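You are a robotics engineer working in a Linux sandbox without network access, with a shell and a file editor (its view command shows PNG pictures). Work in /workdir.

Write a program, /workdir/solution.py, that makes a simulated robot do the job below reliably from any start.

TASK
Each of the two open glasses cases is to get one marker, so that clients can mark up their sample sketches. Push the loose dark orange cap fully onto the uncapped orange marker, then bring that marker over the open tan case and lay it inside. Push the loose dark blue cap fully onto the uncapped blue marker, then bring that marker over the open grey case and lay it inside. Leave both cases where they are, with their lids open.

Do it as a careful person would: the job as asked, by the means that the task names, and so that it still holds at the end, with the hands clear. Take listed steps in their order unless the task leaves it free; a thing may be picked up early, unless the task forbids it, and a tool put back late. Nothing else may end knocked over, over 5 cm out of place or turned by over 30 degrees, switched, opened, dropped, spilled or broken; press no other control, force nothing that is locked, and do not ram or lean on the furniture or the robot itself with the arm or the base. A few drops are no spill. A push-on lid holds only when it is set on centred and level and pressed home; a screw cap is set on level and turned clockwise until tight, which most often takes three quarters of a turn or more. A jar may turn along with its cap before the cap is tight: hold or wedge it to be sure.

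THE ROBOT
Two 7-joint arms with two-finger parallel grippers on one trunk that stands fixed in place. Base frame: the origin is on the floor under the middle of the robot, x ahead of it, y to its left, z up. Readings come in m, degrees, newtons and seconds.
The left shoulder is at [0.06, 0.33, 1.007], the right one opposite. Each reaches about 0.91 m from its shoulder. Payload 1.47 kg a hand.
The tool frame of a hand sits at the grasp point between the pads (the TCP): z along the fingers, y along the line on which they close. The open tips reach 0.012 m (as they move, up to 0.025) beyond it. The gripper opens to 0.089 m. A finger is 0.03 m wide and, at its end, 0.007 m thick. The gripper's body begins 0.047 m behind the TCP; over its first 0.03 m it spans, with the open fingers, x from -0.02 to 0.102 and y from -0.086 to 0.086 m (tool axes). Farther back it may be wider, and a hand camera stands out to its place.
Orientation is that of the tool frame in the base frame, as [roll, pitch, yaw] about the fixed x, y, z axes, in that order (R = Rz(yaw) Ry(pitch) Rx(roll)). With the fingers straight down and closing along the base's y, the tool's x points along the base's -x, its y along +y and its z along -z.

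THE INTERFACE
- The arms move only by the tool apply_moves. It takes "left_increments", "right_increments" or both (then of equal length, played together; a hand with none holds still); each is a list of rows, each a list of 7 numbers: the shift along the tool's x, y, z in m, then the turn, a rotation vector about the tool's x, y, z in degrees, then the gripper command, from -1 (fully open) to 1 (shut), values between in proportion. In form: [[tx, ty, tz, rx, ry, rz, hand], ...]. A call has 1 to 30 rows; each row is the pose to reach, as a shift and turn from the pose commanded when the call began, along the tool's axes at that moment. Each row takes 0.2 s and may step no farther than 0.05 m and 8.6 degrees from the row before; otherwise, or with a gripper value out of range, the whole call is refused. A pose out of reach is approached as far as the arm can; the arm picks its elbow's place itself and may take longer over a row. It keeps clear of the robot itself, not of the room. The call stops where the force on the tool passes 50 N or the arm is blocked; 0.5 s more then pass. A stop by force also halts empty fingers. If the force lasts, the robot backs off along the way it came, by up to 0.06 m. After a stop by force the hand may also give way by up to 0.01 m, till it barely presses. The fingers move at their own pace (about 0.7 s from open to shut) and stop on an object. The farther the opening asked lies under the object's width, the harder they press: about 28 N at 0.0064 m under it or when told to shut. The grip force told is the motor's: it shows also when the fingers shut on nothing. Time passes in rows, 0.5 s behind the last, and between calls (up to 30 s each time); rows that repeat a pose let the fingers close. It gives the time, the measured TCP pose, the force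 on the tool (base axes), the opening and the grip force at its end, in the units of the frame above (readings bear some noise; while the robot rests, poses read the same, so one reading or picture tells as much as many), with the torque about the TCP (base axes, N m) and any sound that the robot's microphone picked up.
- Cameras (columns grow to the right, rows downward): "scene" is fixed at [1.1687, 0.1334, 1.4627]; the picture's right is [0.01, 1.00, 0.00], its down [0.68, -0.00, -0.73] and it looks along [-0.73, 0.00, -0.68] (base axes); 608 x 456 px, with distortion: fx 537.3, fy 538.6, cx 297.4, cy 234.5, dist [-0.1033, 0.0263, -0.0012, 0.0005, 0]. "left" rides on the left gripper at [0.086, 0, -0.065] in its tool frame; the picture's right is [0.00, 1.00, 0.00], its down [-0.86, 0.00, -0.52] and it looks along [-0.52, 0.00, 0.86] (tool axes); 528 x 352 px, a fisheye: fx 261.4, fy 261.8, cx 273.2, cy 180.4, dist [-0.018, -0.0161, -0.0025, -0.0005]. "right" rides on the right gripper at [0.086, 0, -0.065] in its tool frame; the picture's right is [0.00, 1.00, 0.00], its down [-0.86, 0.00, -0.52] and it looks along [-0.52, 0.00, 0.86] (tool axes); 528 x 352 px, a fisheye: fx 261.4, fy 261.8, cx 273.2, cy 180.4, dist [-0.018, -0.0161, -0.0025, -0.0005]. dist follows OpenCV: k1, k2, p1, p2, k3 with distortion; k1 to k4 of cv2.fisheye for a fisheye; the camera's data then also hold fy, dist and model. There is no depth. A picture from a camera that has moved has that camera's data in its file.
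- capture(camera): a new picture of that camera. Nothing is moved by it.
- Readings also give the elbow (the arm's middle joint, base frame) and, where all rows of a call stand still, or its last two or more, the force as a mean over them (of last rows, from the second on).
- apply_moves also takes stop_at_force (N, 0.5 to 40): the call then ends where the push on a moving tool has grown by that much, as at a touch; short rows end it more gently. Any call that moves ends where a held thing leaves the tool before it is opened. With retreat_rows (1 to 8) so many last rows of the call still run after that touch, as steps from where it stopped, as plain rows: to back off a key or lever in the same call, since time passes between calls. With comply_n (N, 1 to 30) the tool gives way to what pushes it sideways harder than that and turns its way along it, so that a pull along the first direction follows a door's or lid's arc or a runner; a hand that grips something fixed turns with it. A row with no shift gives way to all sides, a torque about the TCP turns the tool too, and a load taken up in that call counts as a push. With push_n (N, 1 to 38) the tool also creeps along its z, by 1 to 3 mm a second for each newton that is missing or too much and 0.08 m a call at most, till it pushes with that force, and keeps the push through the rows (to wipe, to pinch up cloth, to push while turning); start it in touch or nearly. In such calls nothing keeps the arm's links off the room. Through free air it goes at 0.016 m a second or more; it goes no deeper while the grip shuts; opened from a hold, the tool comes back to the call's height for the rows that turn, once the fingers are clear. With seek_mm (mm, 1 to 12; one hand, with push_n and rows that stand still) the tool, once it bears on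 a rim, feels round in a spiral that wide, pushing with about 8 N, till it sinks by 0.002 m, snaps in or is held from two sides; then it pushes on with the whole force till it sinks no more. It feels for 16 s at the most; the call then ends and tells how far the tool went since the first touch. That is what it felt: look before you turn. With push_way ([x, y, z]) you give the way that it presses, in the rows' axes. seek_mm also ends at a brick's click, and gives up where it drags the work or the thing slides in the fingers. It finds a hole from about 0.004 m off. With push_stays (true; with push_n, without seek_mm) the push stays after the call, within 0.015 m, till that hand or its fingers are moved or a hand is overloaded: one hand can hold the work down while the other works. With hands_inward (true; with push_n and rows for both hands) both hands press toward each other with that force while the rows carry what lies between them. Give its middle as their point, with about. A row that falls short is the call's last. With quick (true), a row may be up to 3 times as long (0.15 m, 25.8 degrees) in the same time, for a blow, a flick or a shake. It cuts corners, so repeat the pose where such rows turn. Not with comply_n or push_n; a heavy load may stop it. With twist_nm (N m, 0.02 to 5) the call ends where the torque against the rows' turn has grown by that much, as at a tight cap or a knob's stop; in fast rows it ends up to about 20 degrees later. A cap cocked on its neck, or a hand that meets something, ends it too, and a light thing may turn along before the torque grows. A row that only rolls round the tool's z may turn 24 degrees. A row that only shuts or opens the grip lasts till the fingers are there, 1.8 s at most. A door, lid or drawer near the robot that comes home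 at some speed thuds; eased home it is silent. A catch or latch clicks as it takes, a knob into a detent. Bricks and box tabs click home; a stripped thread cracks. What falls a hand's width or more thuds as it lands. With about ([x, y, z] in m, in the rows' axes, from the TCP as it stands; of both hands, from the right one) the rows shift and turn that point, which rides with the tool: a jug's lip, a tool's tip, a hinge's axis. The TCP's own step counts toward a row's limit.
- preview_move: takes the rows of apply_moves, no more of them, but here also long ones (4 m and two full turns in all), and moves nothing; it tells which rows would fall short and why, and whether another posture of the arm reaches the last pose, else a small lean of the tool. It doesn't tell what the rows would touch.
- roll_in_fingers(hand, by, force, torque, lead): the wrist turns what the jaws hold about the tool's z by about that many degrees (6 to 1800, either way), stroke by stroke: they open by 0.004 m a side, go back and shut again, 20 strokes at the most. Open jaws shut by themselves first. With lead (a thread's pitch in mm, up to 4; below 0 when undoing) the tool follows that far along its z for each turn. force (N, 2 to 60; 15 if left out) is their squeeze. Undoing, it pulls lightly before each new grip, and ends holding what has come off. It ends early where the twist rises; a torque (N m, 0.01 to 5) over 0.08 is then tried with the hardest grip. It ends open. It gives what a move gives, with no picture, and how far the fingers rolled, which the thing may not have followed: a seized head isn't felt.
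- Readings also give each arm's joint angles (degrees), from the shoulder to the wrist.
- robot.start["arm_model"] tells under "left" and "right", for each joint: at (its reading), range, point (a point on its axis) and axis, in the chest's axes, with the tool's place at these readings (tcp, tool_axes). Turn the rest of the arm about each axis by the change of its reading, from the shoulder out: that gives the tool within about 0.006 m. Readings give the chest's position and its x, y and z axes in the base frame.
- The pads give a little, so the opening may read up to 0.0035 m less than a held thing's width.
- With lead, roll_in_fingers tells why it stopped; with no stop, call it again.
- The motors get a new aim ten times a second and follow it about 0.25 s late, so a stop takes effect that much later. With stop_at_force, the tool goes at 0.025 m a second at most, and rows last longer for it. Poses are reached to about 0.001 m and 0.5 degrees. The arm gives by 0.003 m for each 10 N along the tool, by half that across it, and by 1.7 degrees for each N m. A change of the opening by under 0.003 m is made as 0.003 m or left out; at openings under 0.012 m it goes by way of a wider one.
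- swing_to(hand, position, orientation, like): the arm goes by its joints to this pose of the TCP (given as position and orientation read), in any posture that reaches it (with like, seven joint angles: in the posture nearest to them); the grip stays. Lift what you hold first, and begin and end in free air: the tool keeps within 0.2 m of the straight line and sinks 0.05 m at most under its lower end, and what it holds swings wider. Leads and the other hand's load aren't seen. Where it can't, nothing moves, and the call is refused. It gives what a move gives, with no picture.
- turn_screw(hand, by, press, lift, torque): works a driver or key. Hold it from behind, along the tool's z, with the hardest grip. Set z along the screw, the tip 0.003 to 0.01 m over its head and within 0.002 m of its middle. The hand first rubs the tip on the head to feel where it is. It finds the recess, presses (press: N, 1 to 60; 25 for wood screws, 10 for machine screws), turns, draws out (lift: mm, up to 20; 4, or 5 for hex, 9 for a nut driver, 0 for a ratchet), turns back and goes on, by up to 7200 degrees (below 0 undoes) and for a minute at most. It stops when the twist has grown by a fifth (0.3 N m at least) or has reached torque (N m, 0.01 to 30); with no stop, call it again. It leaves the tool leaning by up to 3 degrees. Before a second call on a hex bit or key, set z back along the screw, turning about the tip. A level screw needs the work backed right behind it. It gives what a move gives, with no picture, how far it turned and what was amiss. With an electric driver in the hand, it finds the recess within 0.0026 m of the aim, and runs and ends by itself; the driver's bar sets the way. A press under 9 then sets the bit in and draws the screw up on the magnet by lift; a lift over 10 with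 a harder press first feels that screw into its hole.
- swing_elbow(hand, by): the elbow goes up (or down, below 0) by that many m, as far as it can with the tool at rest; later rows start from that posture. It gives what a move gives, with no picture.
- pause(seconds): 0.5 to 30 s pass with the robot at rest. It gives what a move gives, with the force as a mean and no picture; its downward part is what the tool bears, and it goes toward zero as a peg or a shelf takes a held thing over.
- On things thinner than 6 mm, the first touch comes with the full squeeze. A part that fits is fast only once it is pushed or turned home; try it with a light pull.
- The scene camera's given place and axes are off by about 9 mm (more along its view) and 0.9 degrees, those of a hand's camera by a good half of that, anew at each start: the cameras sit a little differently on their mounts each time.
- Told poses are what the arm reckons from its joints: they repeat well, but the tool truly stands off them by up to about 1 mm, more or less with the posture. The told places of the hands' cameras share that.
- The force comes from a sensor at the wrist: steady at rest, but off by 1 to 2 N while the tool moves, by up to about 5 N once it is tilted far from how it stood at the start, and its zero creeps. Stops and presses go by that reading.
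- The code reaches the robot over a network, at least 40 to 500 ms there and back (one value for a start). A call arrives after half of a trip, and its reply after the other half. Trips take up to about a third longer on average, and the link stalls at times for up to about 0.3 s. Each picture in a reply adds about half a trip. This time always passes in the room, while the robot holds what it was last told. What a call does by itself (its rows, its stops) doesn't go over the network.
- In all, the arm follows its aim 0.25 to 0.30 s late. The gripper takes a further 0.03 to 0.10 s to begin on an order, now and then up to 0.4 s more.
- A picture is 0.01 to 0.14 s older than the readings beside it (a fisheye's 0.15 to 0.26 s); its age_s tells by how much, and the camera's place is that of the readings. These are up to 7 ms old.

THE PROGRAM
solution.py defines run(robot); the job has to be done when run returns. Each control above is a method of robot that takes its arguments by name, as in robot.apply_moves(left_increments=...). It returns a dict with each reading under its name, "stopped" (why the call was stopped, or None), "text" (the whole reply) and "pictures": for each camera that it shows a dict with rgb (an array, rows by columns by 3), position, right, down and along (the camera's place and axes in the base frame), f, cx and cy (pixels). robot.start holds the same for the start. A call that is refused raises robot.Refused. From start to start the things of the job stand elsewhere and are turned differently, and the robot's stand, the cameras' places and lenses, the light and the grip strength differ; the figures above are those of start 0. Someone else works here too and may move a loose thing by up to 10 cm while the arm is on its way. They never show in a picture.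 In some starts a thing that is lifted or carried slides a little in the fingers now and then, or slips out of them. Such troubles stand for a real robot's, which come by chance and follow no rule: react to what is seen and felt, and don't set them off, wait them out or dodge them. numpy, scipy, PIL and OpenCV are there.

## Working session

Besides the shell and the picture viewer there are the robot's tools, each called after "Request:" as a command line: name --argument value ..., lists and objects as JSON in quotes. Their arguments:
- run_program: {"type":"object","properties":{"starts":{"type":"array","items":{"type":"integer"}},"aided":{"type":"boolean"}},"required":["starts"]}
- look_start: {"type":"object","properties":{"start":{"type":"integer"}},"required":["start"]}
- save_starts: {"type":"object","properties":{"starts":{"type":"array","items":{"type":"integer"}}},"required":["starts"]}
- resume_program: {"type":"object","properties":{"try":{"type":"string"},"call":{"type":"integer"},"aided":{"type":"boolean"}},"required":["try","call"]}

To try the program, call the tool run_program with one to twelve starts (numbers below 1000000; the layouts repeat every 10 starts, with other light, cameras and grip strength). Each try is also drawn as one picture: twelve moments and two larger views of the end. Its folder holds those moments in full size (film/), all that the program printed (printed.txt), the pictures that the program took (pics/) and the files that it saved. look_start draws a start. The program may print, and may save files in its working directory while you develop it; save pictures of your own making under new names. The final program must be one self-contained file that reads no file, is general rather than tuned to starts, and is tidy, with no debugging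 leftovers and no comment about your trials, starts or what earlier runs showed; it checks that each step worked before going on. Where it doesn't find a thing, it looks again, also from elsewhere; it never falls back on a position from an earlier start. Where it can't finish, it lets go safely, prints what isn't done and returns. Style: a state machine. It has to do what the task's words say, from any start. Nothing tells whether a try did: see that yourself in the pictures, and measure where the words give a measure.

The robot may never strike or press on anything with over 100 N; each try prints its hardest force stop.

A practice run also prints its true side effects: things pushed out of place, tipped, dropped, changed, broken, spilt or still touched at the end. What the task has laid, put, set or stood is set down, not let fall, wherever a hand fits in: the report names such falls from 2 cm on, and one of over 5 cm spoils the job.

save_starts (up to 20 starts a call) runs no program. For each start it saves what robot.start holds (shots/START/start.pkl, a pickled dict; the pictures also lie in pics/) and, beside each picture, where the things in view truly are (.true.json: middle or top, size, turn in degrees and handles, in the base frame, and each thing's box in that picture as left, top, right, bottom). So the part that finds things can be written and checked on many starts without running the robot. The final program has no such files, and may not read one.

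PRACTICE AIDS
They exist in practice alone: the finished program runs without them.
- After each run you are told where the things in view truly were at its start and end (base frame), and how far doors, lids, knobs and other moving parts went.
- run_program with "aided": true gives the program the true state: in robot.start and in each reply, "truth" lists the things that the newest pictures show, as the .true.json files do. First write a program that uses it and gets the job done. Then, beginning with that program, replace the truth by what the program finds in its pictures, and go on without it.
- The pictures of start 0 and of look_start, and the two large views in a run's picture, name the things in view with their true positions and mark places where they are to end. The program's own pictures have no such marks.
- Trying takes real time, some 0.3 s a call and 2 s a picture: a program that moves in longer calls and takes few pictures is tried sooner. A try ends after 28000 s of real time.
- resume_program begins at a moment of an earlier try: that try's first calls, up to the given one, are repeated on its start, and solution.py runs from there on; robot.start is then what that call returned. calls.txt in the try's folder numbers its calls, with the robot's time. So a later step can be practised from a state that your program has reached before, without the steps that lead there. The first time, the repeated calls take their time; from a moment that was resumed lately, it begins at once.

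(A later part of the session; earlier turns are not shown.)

```bash
cd /workdir && cat src/60_plan*
```

```text
# ---------------------------------------------------------------- planning

class World:
    """What is believed to be where. Held parts are given in their hand's tool frame."""

    def __init__(self):
        self.table = None
        self.centre = None
        self.space = None
        self.cases = {}
        self.loose = {}
        self.capped = set()
        self.last_seen = {}
        self.held = {hand: None for hand in HANDS}

    @staticmethod
    def key(part):
        return part.colour, "cap" if part.kind == "cap" else "marker"

    def holder(self, key):
        return next((hand for hand, part in self.held.items() if part and self.key(part) == key), None)

    def part(self, key):
        hand = self.holder(key)
        return self.held[hand] if hand else self.loose.get(key)

    def unheld(self):
        """Keys of the things that should lie somewhere: cases, markers and loose caps."""
        keys = [(case, "case") for _, case in JOBS] + [(colour, "marker") for colour, _ in JOBS]
        keys += [(colour, "cap") for colour, _ in JOBS if colour not in self.capped]
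        return [key for key in keys if not self.holder(key)]

    def thing(self, key):
        return self.cases.get(key[0]) if key[1] == "case" else self.loose.get(key)

    def place(self, key, thing):
        self.last_seen[key] = thing.middle
        if key[1] == "case":
            self.cases[key[0]] = thing
        else:
            self.loose[key] = thing

    def forget(self, key):
        return self.cases.pop(key[0], None) if key[1] == "case" else self.loose.pop(key, None)

    def is_bare(self, points, margin):
        """Whether the points keep this far from the table's edge and from strange things."""
        cells = np.clip(np.rint((points[:, :2] - MAP_LOW) / MAP_STEP).astype(int), 0, np.subtract(self.space.shape, 1))
        return bool((self.space[cells[:, 0], cells[:, 1]] > margin).all())

    def floor(self, point):
        return self.table + CASE_FLOOR * any(case.covers(point) for case in self.cases.values())

    def resting(self, part):
        """The part as it would stand or lie on the floor under it."""
        axis, height = unit(part.axis * [1, 1, 0]), RADIUS
        if part.upright:
            axis, height = UP * np.sign(part.axis[2]), part.length / 2
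        elif part.kind == "cap":
            axis, height = axis + UP * (CAP[1][1] - RADIUS) / CAP_LENGTH, (RADIUS + CAP[1][1]) / 2
        return Part.around(part.kind, part.colour, np.array([*part.middle[:2], self.floor(part.middle) + height]), axis)

    def may_be_propped(self, part):
        others = [*self.cases.values(), *(p for key, p in self.loose.items() if key != self.key(part))]
        return clearance(self.resting(part).points(), [box for other in others for box in other.boxes()]) < 0.006


@dataclass
class Grasp:
    opening: float
    hover: np.ndarray
    pose: np.ndarray
    lift: list


@dataclass
class Laying:
    hover: np.ndarray
    steps: list
    leave: np.ndarray


class Planner:
    """Chooses poses and routes that are within reach and clear of everything known."""

    def __init__(self, arms, world):
        self.arms, self.world = arms, world
        self.setbacks = 0

    def supposing(self, part, hand=None, tool=None):
        """A planner for the world with this part taken away, or held by a hand that took it at this pose."""
        world = copy(self.world)
        world.loose = {key: other for key, other in world.loose.items() if key != World.key(part)}
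        if hand:
            world.held = {**world.held, hand: part.moved(inverse(tool))}
        return Planner(self.arms, world)

    def ranked(self, options):
        """The options of finite cost, the cheapest first; each setback stirs their order more."""
        stir = np.random.default_rng(self.setbacks).random(len(options)) * min(self.setbacks, 3)
        order = np.argsort(stir + [option[0] for option in options], kind="stable")
        return [options[k] for k in order if options[k][0] < np.inf]

    def obstacles(self, hand=None, skip=()):
        boxes = [box for case in self.world.cases.values() for box in case.boxes()]
        boxes += [box for key, part in self.world.loose.items() if key not in skip for box in part.boxes()]
        if hand:
            boxes += self.occupied(OTHER[hand], self.arms.tool(OTHER[hand]))
        return boxes

    def occupied(self, hand, tool):
        load = self.world.held[hand]
        boxes = hand_boxes(self.arms.width(hand)) + (load.boxes() if load else [])
        return [box.moved(tool) for box in boxes]

    def body(self, opening, load=None):
        points = hand_points(2 * round(opening * 500))
        return np.vstack([points, load.points()]) if load else points

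    def room(self, points, poses, boxes, table=True, least=0.0):
        """Clearance of the tool-fixed points along the poses; not told exactly once it's under the least."""
        room = np.inf
        for tool in poses:
            placed = apply(tool, points)
            room = min(room, clearance(placed, boxes), placed[:, 2].min() - self.world.table if table else np.inf)
            if room < least:
                break
        return room

    def effort(self, hand, tool):
        """A cost that grows toward the limits of the arm; infinite beyond them."""
        stretch, twist, bend, roll = self.arms.posture(hand, tool)
        fold = bend * np.cos(np.radians(twist))
        if stretch > MAX_STRETCH or abs(roll) > MAX_WRIST_ROLL or fold < LEAST_WRIST_FOLD:
            return np.inf
        return max(stretch - 0.60, 0) / 0.02 + max(28 - fold, 0) / 8 + max(abs(roll) - 105, 0) / 30

    def route(self, hand, target):
        """The lowest clear way to the target: straight, or up, across and down; None if there's none."""
        here, boxes = self.arms.tool(hand), self.obstacles(hand)
        points = self.body(self.arms.width(hand), self.world.held[hand])
        ways = [[target]]
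        for slanted, height in itertools.product((False, True), self.world.table + np.arange(0.07, 0.32, 0.025)):
            if height > min(here[2, 3], target[2, 3]):
                ways.append([shifted(p, (p[:3, 2] / p[2, 2] if slanted else UP) * max(height - p[2, 3], 0))
                             for p in (here, target)] + [target])
        at_ends, rooms, refused = self.room(points, [here], boxes), {}, set()
        at_ends = min(at_ends, max(self.room(points, [target], boxes), 0))
        for wanted in (min(0.02, 0.8 * at_ends), min(0.008, 0.5 * at_ends), min(0.002, at_ends - 0.001)):
            for k, way in enumerate(ways):
                if k not in rooms:
                    rooms[k] = self.room(points, self.arms.path(hand, way, step=0.012), boxes, least=min(at_ends - 0.001, 0))
                if rooms[k] >= wanted and k not in refused and len(refused) < 4:
                    if self.arms.can_reach(hand, self.arms.path(hand, way)):
                        return way
                    refused.add(k)
        return None

    def grips(self, hand, part):
        """Ways to pinch the part, as (cost, opening, tool pose)."""
        openings = ((0.038, 0.0), (0.028, 0.7), (0.022, 2.5))
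        if part.upright:
            ahead = bearing(part.middle - self.arms.shoulder[hand])
            for aside, pitch, (opening, cost) in itertools.product(
                    range(-160, 161, 20), (50, 42, 35), openings):
                axes = hand_axes(ahead + aside, pitch)
                bare = 0.005 + FINGER_HALF * np.sin(np.radians(pitch))
                tips = part.at(bare if part.axis[2] > 0 else CAP_LENGTH - bare)
                yield (cost + abs(aside) / 180 + (50 - pitch) / 15, opening,
                       pose(tips - axes[:, 2] * fingertip(2 * RADIUS), axes))
            return
        best, stations, front = {"cap": (CAP_GRIP, CAP_GRIP + np.array([0, -0.008, 0.008, -0.016]), -1),
                                 "marker": (0.07, np.arange(0.01, 0.111, 0.01), 1),
                                 "capped": (0.07, np.arange(0.01, 0.151, 0.01), 1)}[part.kind]
        floor = self.world.floor(part.middle)
        depths = (0.008, 0.004) if part.middle[2] > floor + RADIUS + 0.002 else (0.008,)
        for side, pitch, roll in itertools.product((1, -1), (0, 7, -7, 14, -14, 21, -21, 30, -30, 42, -42), (0, 6, -6, 12, -12)):
            axes = hand_axes(bearing(side * part.axis), pitch, roll)
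            turn_cost = 2.0 * (side != front) + abs(pitch) / 10 + abs(roll) / 4
            for station, depth, (opening, cost) in itertools.product(stations, depths, openings):
                lowest = FINGER_HALF * abs(axes[2, 0]) + (opening / 2 + FINGER_THICK) * abs(axes[2, 1])
                point = part.at(station)
                overlap = min((point[2] - floor - 0.0012 - lowest) / -axes[2, 2], depth)
                if overlap + FINGER_HALF * abs(axes[2, 0]) > 0.0025 and overlap > -0.002:
                    cost += turn_cost + 7.5 * abs(station - best) / part.length + (depths[0] - depth) / 0.002
                    yield cost, opening, pose(point - axes[:, 2] * (fingertip(2 * RADIUS) - overlap), axes)

    def grasps(self, hand, part, suits=None):
        """Clear grasps of a loose part, the best first; suits may refuse a tool pose."""
        boxes = self.obstacles(skip=[World.key(part)])
        lifts = list(itertools.islice(self.lifts(part, boxes), 8))
        options = self.ranked([(cost + self.effort(hand, tool), opening, tool)
                               for cost, opening, tool in (self.grips(hand, part) if lifts else ())])
        rooms = {}
        for wanted, dearest in ((0.009, 4.5), (0.005, 9.0), (0.0015, np.inf)):
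            for k, (cost, opening, tool) in enumerate(options):
                if cost > dearest:
                    continue
                points = self.body(opening)
                if k not in rooms:
                    low = apply(tool, points[points[:, 2] < -0.04])[:, 2].min() < self.world.table + 0.008
                    rooms[k] = 0.0 if low else self.room(points, [tool], boxes, table=False)
                if rooms[k] < wanted + 0.0005 or (suits and not suits(tool)):
                    continue
                hover = self.way_out(hand, tool, points, boxes, wanted, ([-tool[:3, 2] * 0.045], [UP * 0.045]))
                lift = hover and self.way_out(hand, tool, self.body(2 * RADIUS), boxes, wanted, lifts)
                if lift:
                    yield Grasp(opening, hover[-1], tool, lift)

    def lifts(self, part, boxes):
        """Shifts, aside and then up, by which a part itself comes clear of what's around it."""
        points, ways = part.points(), [heading(bearing(part.axis) + yaw) for yaw in (90, 270, 0, 180)]
        at_start = clearance(points, boxes)
        asides = [0 * UP] + [way * far + UP * 0.002 for far in (0.015, 0.035, 0.06) for way in ways]
        rises = [UP * 0.045] + [UP * 0.04 + way * 0.02 for way in ways]
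        for wanted, aside, rise in itertools.product((0.006, 0.001), asides, rises):
            if (clearance(points + aside + rise, boxes) > wanted
                    and all(clearance(points + shift, boxes) > min(wanted, at_start) - 0.001 for shift in strides([aside, aside + rise]))):
                yield [aside, aside + rise]

    def way_out(self, hand, tool, points, boxes, wanted, ways):
        """The first of these ways, each a list of shifts, that the hand can go from a pose at the table."""
        for way in ways:
            poses = [shifted(tool, shift) for shift in strides(way)[::-1]]
            if self.effort(hand, poses[0]) < np.inf and self.room(points, poses, boxes, False, wanted) >= wanted:
                return [shifted(tool, shift) for shift in way]
        return None

    def can_take(self, part):
        return any(next(self.grasps(hand, part), None) for hand in HANDS)

    def foresight(self, hand, part):
        """A test whether, taken at a tool pose, the part can go to its next place without a new grip."""
        case, marker = self.world.cases.get(dict(JOBS)[part.colour]), self.world.loose.get((part.colour, "marker"))
        answers = {}

        def suits(tool):
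            load = part.moved(inverse(tool))
            hold = (*np.rint(load.axis * 8), round(load.middle[0] / 0.03))
            if hold not in answers:
                then = self.supposing(part, hand, tool)
                answers[hold] = (then.lining_up(hand, marker) if part.kind == "cap" else next(then.layings(hand, case), None))
            return answers[hold] is not None

        return suits if (part.kind == "capped" and case) or (part.kind == "cap" and marker and not part.upright) else None

    def holding(self, hand, frame, spin):
        """The tool pose that puts the held part at this frame, spun about its axis."""
        load = self.world.held[hand]
        grip = pose(load.frame[:3, 3], axes_from(load.axis, cross([0, 1, 0], load.axis)))
        return frame @ pose([0, 0, 0], turn([0, 0, spin])) @ inverse(grip)

    def pokes(self, hand, point, way, swings, sweep, boxes, wanted):
        """Poses of the shut hand behind a point on the table, ready to push this way, as (cost, pose)."""
        points, options = self.body(0.0), []
        for spin, swing, slant in itertools.product(PUSH_SPINS, swings, (0, 5, -5)):
            axes = turn(way * swing) @ turn(cross(way, UP) * slant) @ hand_axes(bearing(way) + spin)
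            fingers = points[points[:, 2] > fingertip(0.0) - 2 * RADIUS] @ axes.T
            tips = axes[:, 2] * fingertip(0.0)
            position = point - tips - way * ((fingers - tips) @ way).max()
            position[2] = self.world.table + 0.002 - fingers[:, 2].min()
            tool = pose(position, axes)
            options.append((PUSH_SPINS[spin] + abs(swing) / 7 + abs(slant) / 3 + self.effort(hand, tool), tool))
        for cost, tool in self.ranked(options):
            if self.room(points, [shifted(tool, shift) for shift in sweep], boxes, table=False) >= wanted:
                yield cost, tool

    def pushers(self, marker, length, wanted):
        """Poses of the two shut hands at the ends of a lying marker, or None."""
        if abs(marker.axis[1]) < 0.6:
            return None
        boxes, found = self.obstacles(skip=[(marker.colour, "marker"), (marker.colour, "cap")]), {}
        for hand in HANDS:
            way = -OUTWARD[hand] * np.sign(marker.axis[1]) * marker.axis
            end = marker.at(length / 2) - way * (length / 2 + PUSH_GAP)
            sweep = (0, way * 0.012, -way * 0.008, UP * 0.03)
            found[hand] = list(itertools.islice(self.pokes(hand, end, way, (0, 7, -7, 14, -14), sweep, boxes, wanted), 6))
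            if not found[hand]:
                return None
        for (_, left), (_, right) in sorted(itertools.product(*found.values()), key=lambda p: p[0][0] + p[1][0]):
            if self.room(self.body(0.0), [left], [box.moved(right) for box in hand_boxes(0.0)], table=False) > 0.045:
                return {"left": left, "right": right}
        return None

    def best_pushers(self, marker, length):
        return next(filter(None, (self.pushers(marker, length, wanted) for wanted in (0.012, 0.006, 0.002))), None)

    def shoves(self, part):
        """Strokes (hand, start, end) of a shut hand that push a part to where it can be taken."""
        boxes, points = self.obstacles(skip=[World.key(part)]), part.points()
        yaws = bearing(part.axis) + np.arange(0, 360, 30 if part.kind == "cap" else 180)
        for distance, way in itertools.product((0.04, 0.08, 0.13), [heading(yaw) for yaw in yaws]):
            there = part.moved(pose(way * distance))
            sweep = strides([way * distance])
            if (any(clearance(points + shift, boxes) < -0.002 for shift in sweep)
                    or not self.world.is_bare(there.middle[None], 0.01) or not self.can_take(there)):
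                continue
            behind = part.middle + way * (((points - part.middle) @ way).min() - PUSH_GAP)
            for aside, hand in itertools.product((0, 0.006, -0.006, 0.012, -0.012), self.nearest(part.middle)):
                for _, tool in self.pokes(hand, behind + cross(UP, way) * aside, way, (0, 14, -14, 28, -28, 42, -42),
                                          (0, UP * 0.03, *sweep), boxes, 0.0015):
                    end = shifted(tool, way * (distance + PUSH_GAP))
                    fingers = [box.moved(tool) for box in finger_boxes(0.0)]
                    if self.effort(hand, end) < np.inf and clearance(behind - way * 0.005 + np.zeros((1, 3)), fingers) < 0:
                        yield hand, tool, end

    def nearest(self, point):
        return sorted(HANDS, key=lambda hand: np.linalg.norm(point - self.arms.shoulder[hand]))

    def stroke_is_clear(self, hand, tool, marker, wanted):
        """Whether the hand, at the cap before the nib, can slide it on."""
        boxes = self.obstacles(skip=[(marker.colour, "marker"), (marker.colour, "cap")])
        poses = [shifted(tool, -marker.axis * d) for d in np.linspace(0, LINE_UP_GAP + LOOSE_DEPTH, 4)]
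        poses += [shifted(p, UP * 0.04) for p in (poses[0], poses[-1])]
        return (all(self.effort(hand, p) < np.inf for p in poses)
                and self.room(self.body(0.028), poses, boxes, table=False) >= wanted)

    def workable(self, marker, wanted=0.003):
        """Whether the cap can be slid on and pressed home where the marker lies."""
        hand, spot = cap_side(marker), cap_on(marker, -LINE_UP_GAP)
        if marker.middle[2] > self.world.table + RADIUS + 0.001:
            return False
        strokes = (tool for cost, opening, tool in self.grips(hand, spot) if cost < 1.5 and opening == 0.028)
        return (self.pushers(marker, LENGTH["capped"], wanted) is not None
                and any(self.stroke_is_clear(hand, tool, marker, wanted) for tool in strokes))

    def layings(self, hand, case, start=None):
        """Ways to tilt the held marker into the case: one end down to its wall, then level."""
        load, options = self.world.held[hand], []
        for way, aside, spin in itertools.product((1, -1), (0.008, 0.013, 0.003, 0.017), range(0, 360, 5)):
            axis = case.frame[:3, 0] * way
            middle = apply(case.frame, np.array([0, -aside, CASE_FLOOR + RADIUS]))
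            tool = self.holding(hand, pose(middle - axis * load.length / 2, axes_from(axis, UP)), spin)
            lean = 90 - angle_between(tool[:3, 2], case.frame[:3, 1])
            if tool[2, 2] < -0.7 and -3 < lean < 17:
                cost = abs(aside - 0.008) / 0.008 + abs(lean - 5) / 6 + self.effort(hand, tool)
                if start is not None:
                    cost += np.linalg.norm(turn_vector(start[:3, :3].T @ tool[:3, :3])) / 60
                options.append((cost, axis, middle, tool))
        boxes, fingers = self.obstacles(), self.body(RELEASE_OPENING)
        gripping, marker = self.body(2 * RADIUS), load.points()
        for wanted in (0.006, 0.002):
            for _, axis, middle, tool in self.ranked(options):
                lift = UP * max(self.world.table + CASE_FLOOR + 0.001 - apply(tool, fingers)[:, 2].min(), 0.0005)
                middle, tool = middle + lift, shifted(tool, lift)
                for end in (-1, 1):
                    low = middle + end * axis * load.length / 2
                    tilt = pose(low, turn(cross(UP, axis) * end * 9)) @ pose(-low)
                    wall = end * axis * (CASE_INNER[0] - load.length / 2)
                    hover = shifted(tool, UP * 0.055 - case.frame[:3, 1] * 0.004)
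                    steps = [shifted(tilt @ tool, -end * axis * 0.005 + UP * 0.03),
                             shifted(tilt @ tool, -end * axis * 0.005 + UP * 0.005),
                             shifted(tilt @ tool, wall + UP * 0.005),
                             shifted(tool, wall * 0.8 + UP * 0.003), shifted(tool, wall * 0.5)]
                    leave = shifted(steps[-1], UP * 0.06 - case.frame[:3, 1] * 0.004)
                    if (all(self.effort(hand, p) < np.inf for p in (hover, *steps))
                            and self.room(gripping, [hover, *steps], boxes, table=False) > wanted
                            and self.room(marker, [hover, *steps], [case.lid_box()], table=False) > wanted
                            and self.room(fingers, self.arms.line(hand, steps[-1], leave, 0.015), boxes, False) > wanted):
                        yield Laying(hover, steps, leave)
                        break

    def putting(self, hand, part):
        """The tool pose that lays the held part where this one lies, or tips it over there; None if there's none."""
        load, body = self.world.held[hand], self.body(RELEASE_OPENING)
        tips = body[:, 2] > -0.04
        for rise in (0, 10, 20, 30) if load.kind == "cap" else (0,):
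            low = 0.0 if load.axis[2] < 0 else load.length
            tilt = turn(cross(part.axis, UP) * rise * (-1 if low else 1))
            frame = pose(part.at(low), tilt) @ pose(-part.at(low)) @ part.frame
            frame[2, 3] += self.world.table - replace(part, frame=frame).points()[:, 2].min()
            frame[:3, :3] = axes_from(frame[:3, 2], UP)
            tool = min((self.holding(hand, frame, spin) for spin in (0, 180)), key=lambda t: t[2, 2])
            heights = apply(tool, body)[:, 2] - self.world.table
            if heights[~tips].min() > 0.015:
                tool = shifted(tool, UP * max(0.001 - heights[tips].min(), 0))
                clear = self.effort(hand, tool) < 3 and self.room(
                    body, [tool, shifted(tool, UP * 0.04)], self.obstacles(), table=False) > 0.005
                return tool if clear else None
        return None

    def lining_up(self, hand, marker):
        """The tool pose that lays the held cap before the marker's nib, or None."""
        return self.putting(hand, cap_on(marker, -LINE_UP_GAP)) if abs(self.world.held[hand].axis[2]) < 0.55 else None

    def spots(self, part, gap, margin, like=None):
        """Places near a part where it could lie: across the table's middle or, if given, along this direction."""
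        boxes, options = self.obstacles(), []
        offs = {yaw: angle_between(heading(yaw), like) if like is not None else abs(90 - yaw % 180)
                for yaw in range(0, 360, 45 if part.kind == "cap" else 15)}
        for x, y in itertools.product(np.arange(0.42, 0.73, 0.02), np.arange(-0.14, 0.141, 0.02)):
            middle = np.array([x, y, self.world.table + RADIUS])
            if not any(case.covers(middle, 0.02) for case in self.world.cases.values()):
                cost = np.linalg.norm(middle[:2] - part.middle[:2]) / 0.1 + abs(y) / 0.2
                options += [(cost + off / 60, middle, yaw) for yaw, off in offs.items() if off < (95 if part.kind == "cap" else 50)]
        for _, middle, yaw in self.ranked(options):
            spot = Part.around(part.kind, part.colour, middle, heading(yaw))
            if (self.world.is_bare(spot.at(np.linspace(-0.02, part.length + 0.04, 10)), margin)
                    and clearance(spot.points(), boxes) > gap):
                yield spot

    def set_downs(self, hand, wanted):
        """Tool poses that put the held part down: a wanted one, if they can, where the next step needs it."""
        part = self.world.held[hand].moved(self.arms.tool(hand))
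        marker = self.world.loose.get((part.colour, "marker"))
        if wanted and part.kind == "marker":
            for room in (0.014, 0.007):
                for spot in self.spots(part, 0.012, 0.05):
                    tool = self.putting(hand, spot)
                    if tool is not None and self.workable(spot, room):
                        yield tool
        elif wanted and marker and self.workable(marker):
            tool = self.lining_up(hand, marker)
            if tool is not None:
                yield tool
        for gap, margin in ((0.025 if wanted else 0.05, 0.05), (0.012, 0.02)):
            for spot in self.spots(part, gap, margin, marker.axis if marker else None):
                tool = self.putting(hand, spot)
                if tool is not None:
                    yield tool
```

```bash
cd /workdir && cat src/70_machine*
```

```text
# ---------------------------------------------------------------- the job

class Machine:
    """Each state is a method that does one step, checks it and returns the next state."""

    def __init__(self, robot):
        self.arms, self.world = Arms(robot), World()
        self.eyes = Eyes(self.arms, self.world)
        self.planner = Planner(self.arms, self.world)
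        self.done, self.skipped = set(), set()
        self.visits = Counter()
        self.hand, self.target, self.choosy = HANDS[0], None, False

    def run(self):
        state = self.survey
        while state:
            self.visits[self.job, state.__name__] += 1
            if self.visits[self.job, state.__name__] > VISITS.get(state.__name__, np.inf):
                state = self.give_up
            state = self.step(state)
        self.report()

    def step(self, state):
        """Run one state; if it breaks off, go on from what is known."""
        try:
            return state()
        except Exception as error:
            print(f"The step {state.__name__} broke off: {error!r}")
            return None if state in (self.survey, self.finish) else self.setback()

    def setback(self):
        """Note that a step has failed, so that the next try is planned differently."""
        self.planner.setbacks += 1
        return self.decide

    # ---- the job in hand

    @property
    def job(self):
        return next((job for job in JOBS if job[0] not in self.done | self.skipped), None)

    @property
    def case(self):
        return self.world.cases.get(self.job[1])

    @property
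    def marker(self):
        return self.world.loose.get((self.job[0], "marker"))

    @property
    def cap(self):
        return self.world.loose.get((self.job[0], "cap"))

    def wants(self, part):
        return self.job is not None and part.colour == self.job[0]

    def missing(self):
        """Keys of the things that the job needs and whose place isn't known."""
        return [key for key in self.world.unheld() if key[0] in self.job and not self.world.thing(key)]

    # ---- moves that several states use

    def observe(self, *hands):
        self.eyes.update([self.eyes.look(hand) for hand in hands])

    def rise(self, *hands):
        self.arms.play({hand: self.arms.path(hand, [shifted(self.arms.tool(hand), UP * 0.045)], 0.01) for hand in hands})

    def travel(self, hand, target):
        """Go to the target by a clear way; False if there's none, or if the load is lost."""
        self.arms.raise_elbow(hand)
        for _ in range(2):
            way = self.planner.route(hand, target)
            if way is None:
                return False
            self.arms.move(hand, *way, step=0.016 if self.world.held[hand] else 0.03)
            if not self.grips_hold():
                return False
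            if np.linalg.norm(self.arms.tool(hand)[:3, 3] - target[:3, 3]) < 0.004:
                return True
        return False

    def grips_hold(self):
        """False, with the belief put right, if a held thing has left the fingers."""
        lost = [hand for hand in HANDS if self.world.held[hand] and self.arms.width(hand) < LEAST_GRIP]
        for hand in lost:
            part, self.world.held[hand] = self.world.held[hand].moved(self.arms.tool(hand)), None
            self.world.last_seen[World.key(part)] = part.middle
            print(f"The {' '.join(World.key(part))} slipped out of the {hand} hand.")
            self.arms.rest(2.0)
        return not lost

    def park(self, hand, busy=None):
        """Get the hand up and aside, and away from the point where the other one will be busy."""
        def aside(spot):
            return (OUTWARD[hand] * spot[1] > 0.28 and spot[2] > self.world.table + 0.12
                    and (busy is None or OUTWARD[hand] * (spot[1] - busy[1]) > 0.2))

        if aside(self.arms.tool(hand)[:3, 3]):
            return True
        for y, x in itertools.product((0.32, 0.40, 0.48, 0.56), self.world.centre[0] + np.array([-0.03, 0.05, -0.1, 0.12])):
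            target = pose([x, OUTWARD[hand] * y, self.world.table + 0.16], hand_axes(0))
            if aside(target[:3, 3]) and self.planner.effort(hand, target) < 1 and self.travel(hand, target):
                return True
        return False

    def pinch(self, hand, key, suits):
        """Hover over a loose part, look again, go down and shut the fingers; the grasp if it holds."""
        self.park(OTHER[hand], self.world.loose[key].middle)
        believed = self.world.loose[key]
        for grasp in itertools.islice(self.planner.grasps(hand, believed, suits), 0, 40, 4):
            if self.arms.opening[hand] != grasp.opening:
                self.arms.set_opening(hand, grasp.opening)
            if self.travel(hand, grasp.hover):
                break
        else:
            self.setback()
            return None
        self.observe(hand)
        part = self.world.loose.get(key)
        if not part or separation(believed, part) > 0.003:
            return None
        target = displacement(believed, part) @ grasp.pose
        self.arms.move(hand, shifted(grasp.hover, target[:3, 3] - grasp.pose[:3, 3]))
        arrived = self.arms.move(hand, target, step=0.005, stop_at_force=7)
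        if arrived or np.linalg.norm(self.arms.tool(hand)[:3, 3] - target[:3, 3]) < 0.0025:
            if arrived:
                self.arms.trim(hand, target)
            else:
                self.arms.nudge(hand, UP * 0.0008)
            self.observe(hand)
            if key in self.world.loose and separation(part, self.world.loose[key]) < 0.004:
                self.arms.set_opening(hand, 0.0)
                if LEAST_GRIP < self.arms.width(hand) < 2 * RADIUS + 0.003:
                    self.world.held[hand] = centred(self.world.forget(key).moved(inverse(self.arms.tool(hand))))
                    self.done.discard(key[0])
                    return grasp
                print(f"The {hand} hand missed the {' '.join(key)}.")
                self.arms.set_opening(hand, grasp.opening)
        self.arms.move(hand, grasp.hover, step=0.012)
        self.observe(hand)
        if key in self.world.loose and separation(part, self.world.loose[key]) < 0.01:
            self.setback()
        return None

    def let_go(self, hand):
        part = self.world.held[hand].moved(self.arms.tool(hand))
        self.arms.set_opening(hand, RELEASE_OPENING)
        self.world.held[hand] = None
        self.world.place(World.key(part), self.world.resting(part))

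    def lookouts(self, around):
        """Hands and poses from which to look over the table, first around a given point."""
        spots = [] if around is None else [(around[0], around[1], 0.17), (around[0], around[1], 0.27)]
        x = self.world.centre[0]
        spots += [(x + dx, y, 0.25) for dx in (-0.03, 0.12) for y in (0.0, 0.18, -0.18, 0.40, -0.40)]
        for x, y, height in spots:
            spot = np.array([x, y, self.world.table + height])
            for hand in self.planner.nearest(spot):
                ahead = bearing(spot - self.arms.shoulder[hand])
                targets = [pose(spot - heading(ahead) * back, hand_axes(ahead, pitch))
                           for back, pitch in ((0.04, 20), (0.08, 30), (0.14, 35))]
                target = next((t for t in targets if self.planner.effort(hand, t) < 1.5), None)
                if target is not None:
                    yield hand, target
                    break

    # ---- states

    def survey(self):
        """Look over the table with both hands; calibrate the cameras and find the things."""
        views = [self.eyes.view(hand, self.arms.robot.start["pictures"][hand]) for hand in HANDS]
        for x, y, z, yaw, pitch in SURVEY_POSES:
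            paths = {hand: self.arms.path(hand, [pose([x, y * OUTWARD[hand], z], hand_axes(yaw * OUTWARD[hand], pitch))])
                     for hand in HANDS}
            self.arms.play(paths, rest=3)
            views += [self.eyes.look(hand) for hand in HANDS]
        self.eyes.calibrate(views)
        self.eyes.update(views)
        self.eyes.map_table(views)
        middles = [part.middle for part in self.world.loose.values()]
        self.world.centre = np.mean(middles or [self.arms.tool(hand)[:3, 3] for hand in HANDS], axis=0)
        return self.decide

    def decide(self):
        """Pick the next step from what is held and what lies where."""
        self.grips_hold()
        for hand, part in self.world.held.items():
            if part:
                self.hand = hand
                return self.lay if part.kind == "capped" and self.wants(part) and self.case else self.set_down
        if self.job is None:
            return self.finish
        if self.missing():
            return self.search
        marker, cap = self.marker, self.cap
        if marker.kind == "capped":
            return self.fetch(marker, self.planner.nearest(self.case.middle))
        depth = depth_in(marker, cap)
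        if self.planner.setbacks % SETBACKS_IN_PLACE == SETBACKS_IN_PLACE - 1:
            self.setback()
        elif depth is not None and depth > CATCH_DEPTH:
            if self.planner.best_pushers(marker, MARKER_LENGTH + CAP_LENGTH - depth):
                return self.press_home
        elif self.planner.workable(marker):
            if depth is not None and depth > -2.5 * LINE_UP_GAP:
                return self.slip_on
            return self.fetch(cap, [cap_side(marker), OTHER[cap_side(marker)]])
        return self.fetch(marker, self.planner.nearest(self.case.middle))

    def fetch(self, part, hands):
        """Choose how to get at a part: to take it, to take a neighbour away first, or to push it clear."""
        for self.choosy, self.hand in itertools.product((True, False), hands[::-1] if self.planner.setbacks % 2 else hands):
            if next(self.planner.grasps(self.hand, part, self.choosy and self.planner.foresight(self.hand, part)), None):
                self.target = World.key(part)
                return self.take
        if part.kind == "capped" and lies_in(part, self.case):
            return self.confirm
        for self.target, other in self.world.loose.items():
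            near = other is not part and clearance(part.points(), other.boxes()) < 0.05
            if near and self.planner.supposing(other).can_take(part):
                for self.hand in self.planner.nearest(other.middle):
                    if next(self.planner.grasps(self.hand, other), None):
                        return self.take
        self.target = World.key(part)
        return self.shove

    def search(self):
        """Look again, from more places, for whatever the job lacks."""
        for hand, target in self.lookouts(self.world.last_seen.get(self.missing()[0])):
            self.park(OTHER[hand], target[:3, 3])
            if self.travel(hand, target):
                if self.arms.width(hand) < 0.06:
                    self.arms.set_opening(hand, FULL_OPENING)
                self.observe(hand)
            if not self.missing():
                break
        return self.decide

    def take(self):
        """Pinch a loose part and lift it."""
        hand, part = self.hand, self.world.loose[self.target]
        grasp = self.pinch(hand, self.target, self.choosy and self.planner.foresight(hand, part))
        if grasp:
            carry = self.arms.tool(hand) @ inverse(grasp.pose)
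            self.arms.move(hand, *(carry @ p for p in grasp.lift), step=0.012)
        return self.decide

    def shove(self):
        """Push a part that can't be pinched along the table, with the shut fingers."""
        part = self.world.loose[self.target]
        for hand, start, end in itertools.islice(self.planner.shoves(part), 0, 12, 3):
            self.park(OTHER[hand], part.middle)
            self.arms.set_opening(hand, RELEASE_OPENING)
            if self.travel(hand, shifted(start, UP * 0.03)):
                self.observe(hand)
                if self.target in self.world.loose and separation(part, self.world.loose[self.target]) < 0.003:
                    self.arms.set_opening(hand, 0.0)
                    self.arms.move(hand, start, end, step=0.004, stop_at_force=5)
                    self.rise(hand)
                    self.arms.set_opening(hand, RELEASE_OPENING)
                    self.observe(hand)
                return self.decide
        self.world.forget(self.target)
        return self.setback()

    def set_down(self):
        """Put the held part on the table; a cap is laid on its side."""
        hand = self.hand
        self.eyes.check_grip(hand)
        for tool in itertools.islice(self.planner.set_downs(hand, self.wants(self.world.held[hand])), 8):
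            self.park(OTHER[hand], tool[:3, 3])
            if self.travel(hand, shifted(tool, UP * 0.02)):
                self.eyes.check_grip(hand)
                if self.arms.move(hand, shifted(tool, UP * 0.009), step=0.004, stop_at_force=5):
                    self.arms.move(hand, tool, step=0.002, stop_at_force=4)
                if self.grips_hold():
                    self.let_go(hand)
                    self.rise(hand)
                    self.observe(hand)
            if not self.world.held[hand]:
                return self.decide
        return self.setback()

    def slip_on(self):
        """Pinch the cap where it lies before the nib and slide it on along the table."""
        marker, cap, hand = self.marker, self.cap, cap_side(self.marker)

        def suits(tool):
            station = (apply(tool, UP * fingertip(2 * RADIUS)) - cap.at(0.0)) @ cap.axis
            return abs(station - CAP_GRIP) < 0.004 and self.planner.stroke_is_clear(hand, tool, marker, 0.002)

        if not self.pinch(hand, World.key(cap), suits):
            return self.decide
        level = self.arms.tool(hand)[2, 3]
        for offset in PROBES:
            depths = (-0.004, ENTRY_DEPTH, CATCH_DEPTH + 0.004)
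            stuck = next((depth for depth in depths if not self.slide(hand, level, depth, *offset)), None)
            if stuck is None:
                self.slide(hand, level, LOOSE_DEPTH, *offset)
            elif stuck == ENTRY_DEPTH and self.at_nib(hand):
                # The nib is too thin to catch on the rim: it has met the cap's closed end.
                self.eyes.turn_round(hand)
                self.arms.nudge(hand, self.marker.axis * LINE_UP_GAP)
            if stuck is None or not self.at_nib(hand):
                break
        if self.world.held[hand]:
            self.let_go(hand)
        self.rise(hand)
        self.observe(hand)
        return self.decide

    def at_nib(self, hand):
        """Whether the hand holds the cap with its mouth at the marker's nib."""
        if not (self.marker and self.world.held[hand]):
            return False
        return separation(self.world.held[hand].moved(self.arms.tool(hand)), cap_on(self.marker, 0.0)) < 0.03

    def slide(self, hand, level, depth, aside, up):
        """Move the held cap along the table till the nib is this deep in it; False if the marker gives way."""
        if not self.at_nib(hand):
            return False
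        marker, cap = self.marker, self.world.held[hand].moved(self.arms.tool(hand))
        mouth = marker.at(MARKER_LENGTH - depth) + cross(UP, marker.axis) * aside
        swing = turn(UP * wrap(bearing(marker.axis) - bearing(cap.axis)))
        target = pose(mouth, swing) @ pose(-cap.at(0.0)) @ self.arms.tool(hand)
        target[2, 3] = level + 0.0002 + up
        self.arms.move(hand, target, step=0.003)
        self.arms.trim(hand, target)
        if not self.grips_hold():
            return False
        self.observe(hand)
        return bool(self.marker) and separation(marker, self.marker) < 0.004

    def press_home(self):
        """Squeeze the marker end to end between the shut hands till the cap snaps on."""
        marker, cap = self.marker, self.cap
        length = MARKER_LENGTH + CAP_LENGTH - depth_in(marker, cap)
        tools = self.planner.best_pushers(marker, length)
        for hand in (cap_side(marker), OTHER[cap_side(marker)]):
            if self.arms.opening[hand] != RELEASE_OPENING:
                self.arms.set_opening(hand, RELEASE_OPENING)
            if not self.travel(hand, shifted(tools[hand], UP * 0.03)):
                return self.setback()
        self.observe(*HANDS)
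        if self.missing() or max(separation(marker, self.marker), separation(cap, self.cap)) > 0.003:
            return self.decide
        for hand in HANDS:
            self.arms.set_opening(hand, 0.0)
        seated = (all(self.arms.move(hand, tools[hand], step=0.004, stop_at_force=6) for hand in HANDS)
                  and self.squeeze(-np.sign(marker.axis[1]) * marker.axis, length + 2 * PUSH_GAP - LENGTH["capped"]))
        if seated:
            middle = self.marker.at(length / 2)
            self.world.forget(World.key(cap))
            self.world.capped.add(cap.colour)
            self.world.place(World.key(marker), Part.around("capped", marker.colour, middle, marker.axis))
            self.planner.setbacks = 0
        self.rise(*HANDS)
        for hand in HANDS:
            self.arms.set_opening(hand, RELEASE_OPENING)
        self.observe(*HANDS)
        return self.decide if seated else self.setback()

    def squeeze(self, way, slack):
        """Push harder step by step; True if the cap snaps, or has gone all the way under the most force."""
        def close_in(step):
            self.arms.play({hand: self.arms.path(hand, [shifted(self.arms.tool(hand), way * OUTWARD[hand] * step)], 0.002)
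                            for hand in HANDS})
            span = (self.arms.tool("right") - self.arms.tool("left"))[:3, 3] @ way
            return np.array([-span, (self.arms.force("right") - self.arms.force("left")) @ way / 2])

        start = close_in(0.0)
        seated, closed, push = False, 0.0, 0.0
        for _ in range(40):
            closed, push = close_in(0.002 if push < MOST_PUSH - 4 else 0.001) - start
            snapped = "snap" in self.arms.reading.get("heard", "")
            if snapped or push > MOST_PUSH or closed > slack + 0.015 or self.arms.reading["stopped"]:
                seated = snapped or (push > MOST_PUSH and abs(closed - slack) < 0.006)
                break
        tight = closed
        for _ in range(10):
            closed, push = close_in(-0.002 - max(push, 0) / 3000) - start
            if closed < tight - 0.006:
                break
        return seated

    def lay(self):
        """Bring the capped marker over its case, look, and lay it inside."""
        hand, start = self.hand, None
        self.park(OTHER[hand], self.case.middle)
        self.eyes.check_grip(hand)
        for _ in range(4):
            believed, load = self.case, self.world.held[hand]
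            for laying in itertools.islice(self.planner.layings(hand, believed, start), 0, 24, 3):
                if self.travel(hand, laying.hover):
                    break
                if not self.world.held[hand]:
                    return self.decide
            else:
                self.setback()
                return self.set_down
            view = self.eyes.look(hand)
            self.eyes.regrip(hand, view)
            self.eyes.update([view])
            if not self.case:
                return self.decide
            start = self.arms.tool(hand)
            if separation(believed, self.case) < 0.004 and separation(load, self.world.held[hand]) < 0.004:
                break
        laying = next(self.planner.layings(hand, self.case, start), None)
        if laying is None or not self.travel(hand, laying.steps[0]):
            return self.setback() if self.world.held[hand] else self.decide
        self.arms.move(hand, *laying.steps[1:], step=0.004, stop_at_force=6)
        if not self.grips_hold():
            self.arms.move(hand, laying.leave, step=0.012)
            return self.decide
        if self.arms.tool(hand)[2, 3] > laying.steps[-1][2, 3] + 0.004:
            self.arms.move(hand, laying.hover, step=0.01)
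            return self.setback()
        self.let_go(hand)
        self.arms.move(hand, laying.leave, step=0.012)
        self.observe(hand)
        return self.confirm

    def confirm(self):
        """See that the capped marker lies on the floor of its case."""
        if self.missing():
            self.search()
        if not self.missing() and lies_in(self.marker, self.case):
            self.done.add(self.job[0])
            self.planner.setbacks = 0
        return self.decide

    def give_up(self):
        """Leave the job in hand and go on with the next."""
        if self.job is None:
            return self.finish
        self.skipped.add(self.job[0])
        self.planner.setbacks = 0
        return self.decide

    def finish(self):
        """Let go of what is still held, take the hands away and tell how it went."""
        for hand in HANDS:
            if self.world.held[hand]:
                body = apply(self.arms.tool(hand), self.planner.body(2 * RADIUS, self.world.held[hand]))
                self.arms.nudge(hand, UP * (self.world.table - body[:, 2].min()), stop_at_force=3)
                self.let_go(hand)
                self.rise(hand)
        for hand in HANDS:
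            self.park(hand)
        return None

    def report(self):
        for colour, case in JOBS:
            if colour not in self.done:
                print(f"Not done: the {colour} marker does not lie capped in the {case} case.")
        if len(self.done) == len(JOBS):
            print("Both markers are capped and lie in their cases.")


def run(robot):
    Machine(robot).run()
```

```bash
cd /workdir && cat dev/util.py dev/truthparts.py dev/replay.py dev/anom.py dev/spy.py dev/s.sh; ls runs | tail -30
```

```text
import glob,pickle,sys,time,os
exec(''.join(open(f).read() for f in sorted(glob.glob('/workdir/src/*.py'))))
np.set_printoptions(precision=4, suppress=True, linewidth=200)
def mkview(l):
    bl=[b.moved(l['T'][h]) for h in HANDS for b in (gripper_boxes(l['w'][h]) if h==l['cam'] else hand_boxes(l['w'][h]))]
    return View(l['pic'],l['cam'],l['T'][l['cam']],bl)
def canvas(v,k=2): return np.ascontiguousarray(cv2.resize(v.rgb[...,::-1],None,fx=k,fy=k,interpolation=cv2.INTER_CUBIC))
def dots(im,v,P,k=2,col=(0,255,0),px=False):
    for u in (P if px else v.project(P)):
        cv2.circle(im,tuple(int(round(x)) for x in (u+0.5)*k-0.5),0 if k<2 else 1,col,-1)
def wire(im,v,b,k=2,col=(0,255,0)):
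    C=np.array(list(itertools.product((-1,1),repeat=3)))
    for i in range(8):
        for j in range(i):
            if abs(C[i]-C[j]).sum()==2:
                P=apply(b.frame,np.linspace(C[i],C[j],12)*b.half)
                cv2.polylines(im,[((v.project(P)+0.5)*k*16).astype(np.int32)],False,col,1,cv2.LINE_AA,4)
def tcase(truth,col,z=0.75):
    t=[x for x in truth if x['name']==col+' case']
    if not t: return None
    t=t[0]; return Case(col,pose([*t['top'][:2],z],turn([0,0,t['yaw']])))
def grid(ims,n):
    ims=list(ims)
    while len(ims)%n: ims.append(np.zeros_like(ims[0]))
    return np.vstack([np.hstack(ims[i:i+n]) for i in range(0,len(ims),n)])

def load(r):
    r=glob.glob('/workdir/runs/*'+r)[-1]; D=pickle.load(open(r+'/log.pkl','rb')); P=D['pics']
    n=sum(l['tag'] in('start','survey') for l in P); V=[mkview(l) for l in P[:n]]
    if not os.path.exists(r+'/cal.pkl'): pickle.dump(calibrate(V,1e-6),open(r+'/cal.pkl','wb'))
    M,z=pickle.load(open(r+'/cal.pkl','rb'))
    ref={h:np.median(np.vstack([v.rgb[v.wood>0] for v in V if v.hand==h]),0) for h in HANDS}
    return D,lambda i: mkview(P[i]).mounted(M[P[i]['cam']]).tell_colours(ref[P[i]['cam']]),n
def canvas(v,k=2): return np.ascontiguousarray(cv2.resize(v.rgb[...,::-1].astype(np.uint8),None,fx=k,fy=k,interpolation=cv2.INTER_CUBIC))
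NAMES={'orange':'carrot orange marker','blue':'harbour blue marker'}
def truth_things(l):
    """things from the truth (centres) and the stub's belief (axes)"""
    tr={t['name']:t for t in l['truth']}; out={}
    for c in('tan','grey'):
        if c+' case' in tr: out[c,'case']=tcase(l['truth'],c)
    B=l['belief'] or dict(held={},loose={})
    held={(p[1],'cap' if p[0]=='cap' else 'marker'):h for h,p in B['held'].items() if p}
    for c,n in NAMES.items():
        m,k=tr.get(n),tr.get(n+' cap')
        capped=m and k and np.linalg.norm(np.subtract(m['centre'],k['centre']))<0.0645 and abs(m['centre'][2]-k['centre'][2])<0.011 and k['tilt']>20
        bel=B['loose'].get((c,'marker')) or next((p for p in B['held'].values() if p and p[1]==c and p[0]!='cap'),None)
        if bel and bel[0]=='capped' and not k: continue
        for kind,t in(('marker',m),('cap',k)):
            if not t or (c,kind) in held or (capped and (kind=='cap')) or (kind=='cap' and bel and bel[0]=='capped'): continue
            ax=UP if t['tilt']<20 else heading(t['yaw']+90)
            old=B['loose'].get((c,kind))
            if old and t['tilt']>20 and old[2][:3,2]@ax<-0.7: ax=-ax
            if capped: ax=unit(np.subtract(k['centre'],m['centre']))
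            out[c,kind]=Part('capped' if capped else kind,c,pose(np.array(t['centre'])-ax*LENGTH[kind]/2,axes_from(ax,[0,1,0])))
    return out,{h:Part(*p) for h,p in B['held'].items() if p}
def draw(im,v,th,boxes,k=2,col=(0,255,0)):
    e=measure(th,[v],boxes,1)
    if e is None: return
    for u,r in zip(v.project(e.points),e.response.max(1)):
        cv2.circle(im,tuple(int(round(x*16)) for x in (u+0.5)*k-0.5),14,col if r>0.4 else (255,0,255),-1,cv2.LINE_AA,4)
class FakeArms:
    def __init__(s,l): s.l=l
    def tool(s,h): return s.l['T'][h]
    def width(s,h): return s.l['w'][h]
def tmid(l,key,capped):
    tr={t['name']:t for t in l['truth']}
    if key[1]=='case':
        t=tr.get(key[0]+' case'); return t and np.array([*t['top'][:2],0.75])
    t=tr.get(NAMES[key[0]]+(' cap' if key[1]=='cap' else ''))
    return t and np.array(t['centre'])
def err(l,key,th):
    t=tmid(l,key,False)
    if t is None: return np.full(3,np.nan)
    return 1000*((th.middle if key[1]!='marker' else th.at(0.075))-t)
KEYS=[('tan','case'),('grey','case'),('orange','marker'),('blue','marker'),('orange','cap'),('blue','cap')]
exec(open('dev/util.py').read()); exec(open('dev/truthparts.py').read())
# replay a log's pictures through Eyes; grasps and releases are taken from the logged belief
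for r in sys.argv[1:]:
    r,_,top=r.partition(':'); D,get,n=load(r); P=D['pics'][:int(top or 70)]; w=World(); w.table=0.75; A=FakeArms(P[n-1]); E=Eyes(A,w); t0=time.time(); out=[]; errs=[]
    last={t['name']:t for q in P[:n] for t in q['truth']}; state={}
    for i in range(n-1,len(P)):
        l=A.l=P[i]; last.update({t['name']:t for t in l['truth']}); B=l['belief']; V=[get(j) for j in range(n)] if i<n else [get(i)]
        for h in HANDS:
            p=B['held'][h] and Part(*B['held'][h])
            if p and not w.held[h]:
                q=w.loose.pop(World.key(p),None); w.held[h]=p
            if w.held[h] and not p:
                k=World.key(w.held[h]); w.held[h]=None
                if k in B['loose']: w.loose[k]=Part(*B['loose'][k])
        for k,p in B['loose'].items():
            if p[0]=='capped' and k[0] not in w.capped:
                w.capped.add(k[0]); w.loose.pop((k[0],'cap'),None); w.loose[k]=replace(w.loose[k],kind='capped') if k in w.loose else Part(*p)
        h=l['cam']
        if w.held[h] and l['w'][h]>0.009:
            b=w.held[h]; E.regrip(h,V[0]); a=w.held[h]
            if a is not b: out.append('%d grip %s %s->%s'%(i,a.kind,*(np.round(err(dict(truth=list(last.values())),World.key(a),x.moved(l['T'][h]))).astype(int) for x in(b,a))))
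        before={k:w.thing(k) for k in w.unheld()}; E.update(V)
        for k in w.unheld():
            th=w.thing(k)
            if th is None: s='none'
            elif th is before[k]: continue
            else:
                e=np.linalg.norm(err(dict(truth=list(last.values())),k,th)); errs.append(e); s='off %.0f'%e if e>3.5 else 'ok'
                if before[k] is not None and k[1]!='case' and before[k].axis@th.axis<0: s+=' flipped'
            if s!=state.get(k,'ok'): out.append('%d %s %s %s'%(i,k[0][0],k[1],s))
            state[k]=s
    print(r,'%.1fs/pic'%((time.time()-t0)/len(P)),'err',np.round(np.nanpercentile(errs,[50,90]),1),'; '.join(out))
exec(open('/workdir/dev/state.py').read())
for run in sys.argv[1:]:
    D=pickle.load(open(glob.glob('/workdir/runs/*'+run)[-1]+'/log.pkl','rb')); out=[]; last={}
    for i,l in enumerate(D['pics']):
        nx=[t for t in D['trace'] if t['n']>l['n']]
        if l['tag'] in('start','survey') or not nx: continue
        b=nx[0]['belief']; held={(p[1],'cap' if p[0]=='cap' else 'marker') for p in [*b['held'].values(),*l['belief']['held'].values()] if p}
        for key in KEYS:
            th=(Case(key[0],b['cases'][key[0]]) if key[0] in b['cases'] else None) if key[1]=='case' else (Part(*b['loose'][key]) if key in b['loose'] else None)
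            if key in held: continue
            capped=any(p and p[0]=='capped' and p[1]==key[0] for p in [*b['loose'].values(),*b['held'].values()])
            if key[1]=='cap' and capped: continue
            if th is None: s='lost'
            else:
                e=err(l,key,th); s='%.0f'%np.linalg.norm(e) if np.linalg.norm(e)>5 else ''
                if np.isnan(e[0]): continue
            if s!=last.get(key,''): out.append('%d#%d %s%s:%s'%(i,l['n'],key[0][0],key[1][:3],s or 'ok'))
            last[key]=s
    print(run,'; '.join(out))

# ---- development only: record calls, pictures and truth
import pickle, time, traceback
np.set_printoptions(precision=4, suppress=True, linewidth=200)
def inject(s,name,kw): return None
class Spy:
    def __init__(s,robot):
        s.r=robot; s.start=robot.start; s.Refused=robot.Refused; s.truth=robot.start.get('truth') or []; s.last=robot.start
        s.pics=[]; s.trace=[]; s.state='start'; s.m=None; s.n=0
        for c in ('left','right'): s.keep(c,robot.start['pictures'][c])
    def tools(s): return {h:pose(s.last[h+'_position'],Rotation.from_euler('xyz',s.last[h+'_orientation'],degrees=True).as_matrix()) for h in HANDS}
    def belief(s):
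        if not s.m: return None
        w=s.m.world; f=lambda p: p and (p.kind,p.colour,p.frame.copy())
        return dict(held={h:f(p) for h,p in w.held.items()},loose={k:f(p) for k,p in w.loose.items()},cases={k:c.frame.copy() for k,c in w.cases.items()},table=w.table,mounts=dict(getattr(s.m.eyes,'mounts',{})))
    def keep(s,c,p):
        s.pics.append(dict(cam=c,tag=s.state,pic=p,T=s.tools(),w={h:s.last[h+'_width'] for h in HANDS},truth=s.truth,belief=s.belief(),n=s.n,clock=s.last['clock']))
    def __getattr__(s,name):
        def call(**kw):
            r=inject(s,name,kw) or getattr(s.r,name)(**kw); s.n+=1
            s.truth=r.get('truth') or []
            if 'left_position' in r:
                s.last=r
                s.trace.append(dict(n=s.n,name=name,state=s.state,clock=r['clock'],T=s.tools(),w={h:r[h+'_width'] for h in HANDS},G={h:r[h+'_gripper_force'] for h in HANDS},F={h:r[h+'_wrist_force'] for h in HANDS},q={h:r[h+'_joint angles'] for h in HANDS},truth=s.truth,stopped=r['stopped'],heard=r.get('heard'),belief=s.belief()))
                if r['stopped'] or r.get('heard') or 'short' in r['text']: print('   #%d'%s.n,(r['stopped'] or '').split('): ')[-1][:28],r.get('heard') or '',[l[:150] for l in r['text'].split('\n') if 'short' in l])
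            if name=='preview_move' and 'short' in r['text']:
                s.np=s.__dict__.get('np',0)+1
                if s.np<8: print('   #%d preview'%s.n,r['text'][:4],r['text'].split('(',1)[-1][:80])
            if name=='capture': s.keep(kw['camera'],r['pictures'][kw['camera']])
            return r
        return call
def run(robot):
    import sys; out=sys.stdout; sys.stdout=open('spy.txt','w')
    spy=Spy(robot); m=Machine(spy); spy.m=m; step=m.step
    def traced(state):
        spy.state=state.__name__; t=time.process_time()
        if spy.state!='decide': print('#%d t=%.0f'%(spy.n,spy.last['clock']),spy.state,*([m.hand,*m.target,'' if m.choosy else 'any'] if spy.state in('take','shove') else []),'sb%d'%m.planner.setbacks if m.planner.setbacks else '')
        def logged():
            try: return state()
            except Exception: traceback.print_exc(file=sys.stdout); raise
        logged.__name__=state.__name__
        r=step(logged if spy.state not in('survey','finish') else state); t=time.process_time()-t
        if t>6: print('   cpu %.1f'%t,spy.state)
        return r
    m.step=traced
    try: m.run()
    except Exception: traceback.print_exc(file=__import__('sys').stdout)
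    pickle.dump(dict(pics=spy.pics,trace=spy.trace),open('log.pkl','wb'))

    sys.stdout.close(); sys.stdout=out
    L=open('spy.txt').read().split('\n'); print(dict(Counter(l[:34] for l in L if l and l[0] not in '# ')))
#!/bin/bash
for r in "$@"; do echo "== $r"; sed -e "s/('//g; s/', '/ /g; s/', / /g; s/'))//g; s/ t=[0-9]*//; s/; the commanded.*//" runs/*$r/spy.txt | cut -c1-110 | sed -e 's/ \[\]//; s/orange/o/; s/blue/b/; s/left/L/; s/right/R/; s/marker/m/; s/set_down/sd/; s/press_home/press/; /cpu [0-9]\./d; /snap/d; /Both/d; /held thing/d; /survey/d; /confirm/d; /finish/d; s/^#//; s/ *$//' | tr -s ' ' | tr '\n' ';' ; echo; done
011_start25
012_start26
012_start27
012_start28
012_start30
012_start32
012_start33
013_start27
013_start28
013_start30
013_start32
013_start34
013_start35
014_start34
014_start36
014_start37
014_start38
014_start39
014_start40
014_start41
014_start42
014_start43
015_start44
015_start45
015_start46
015_start50
015_start52
015_start53
016_start44
016_start50
```

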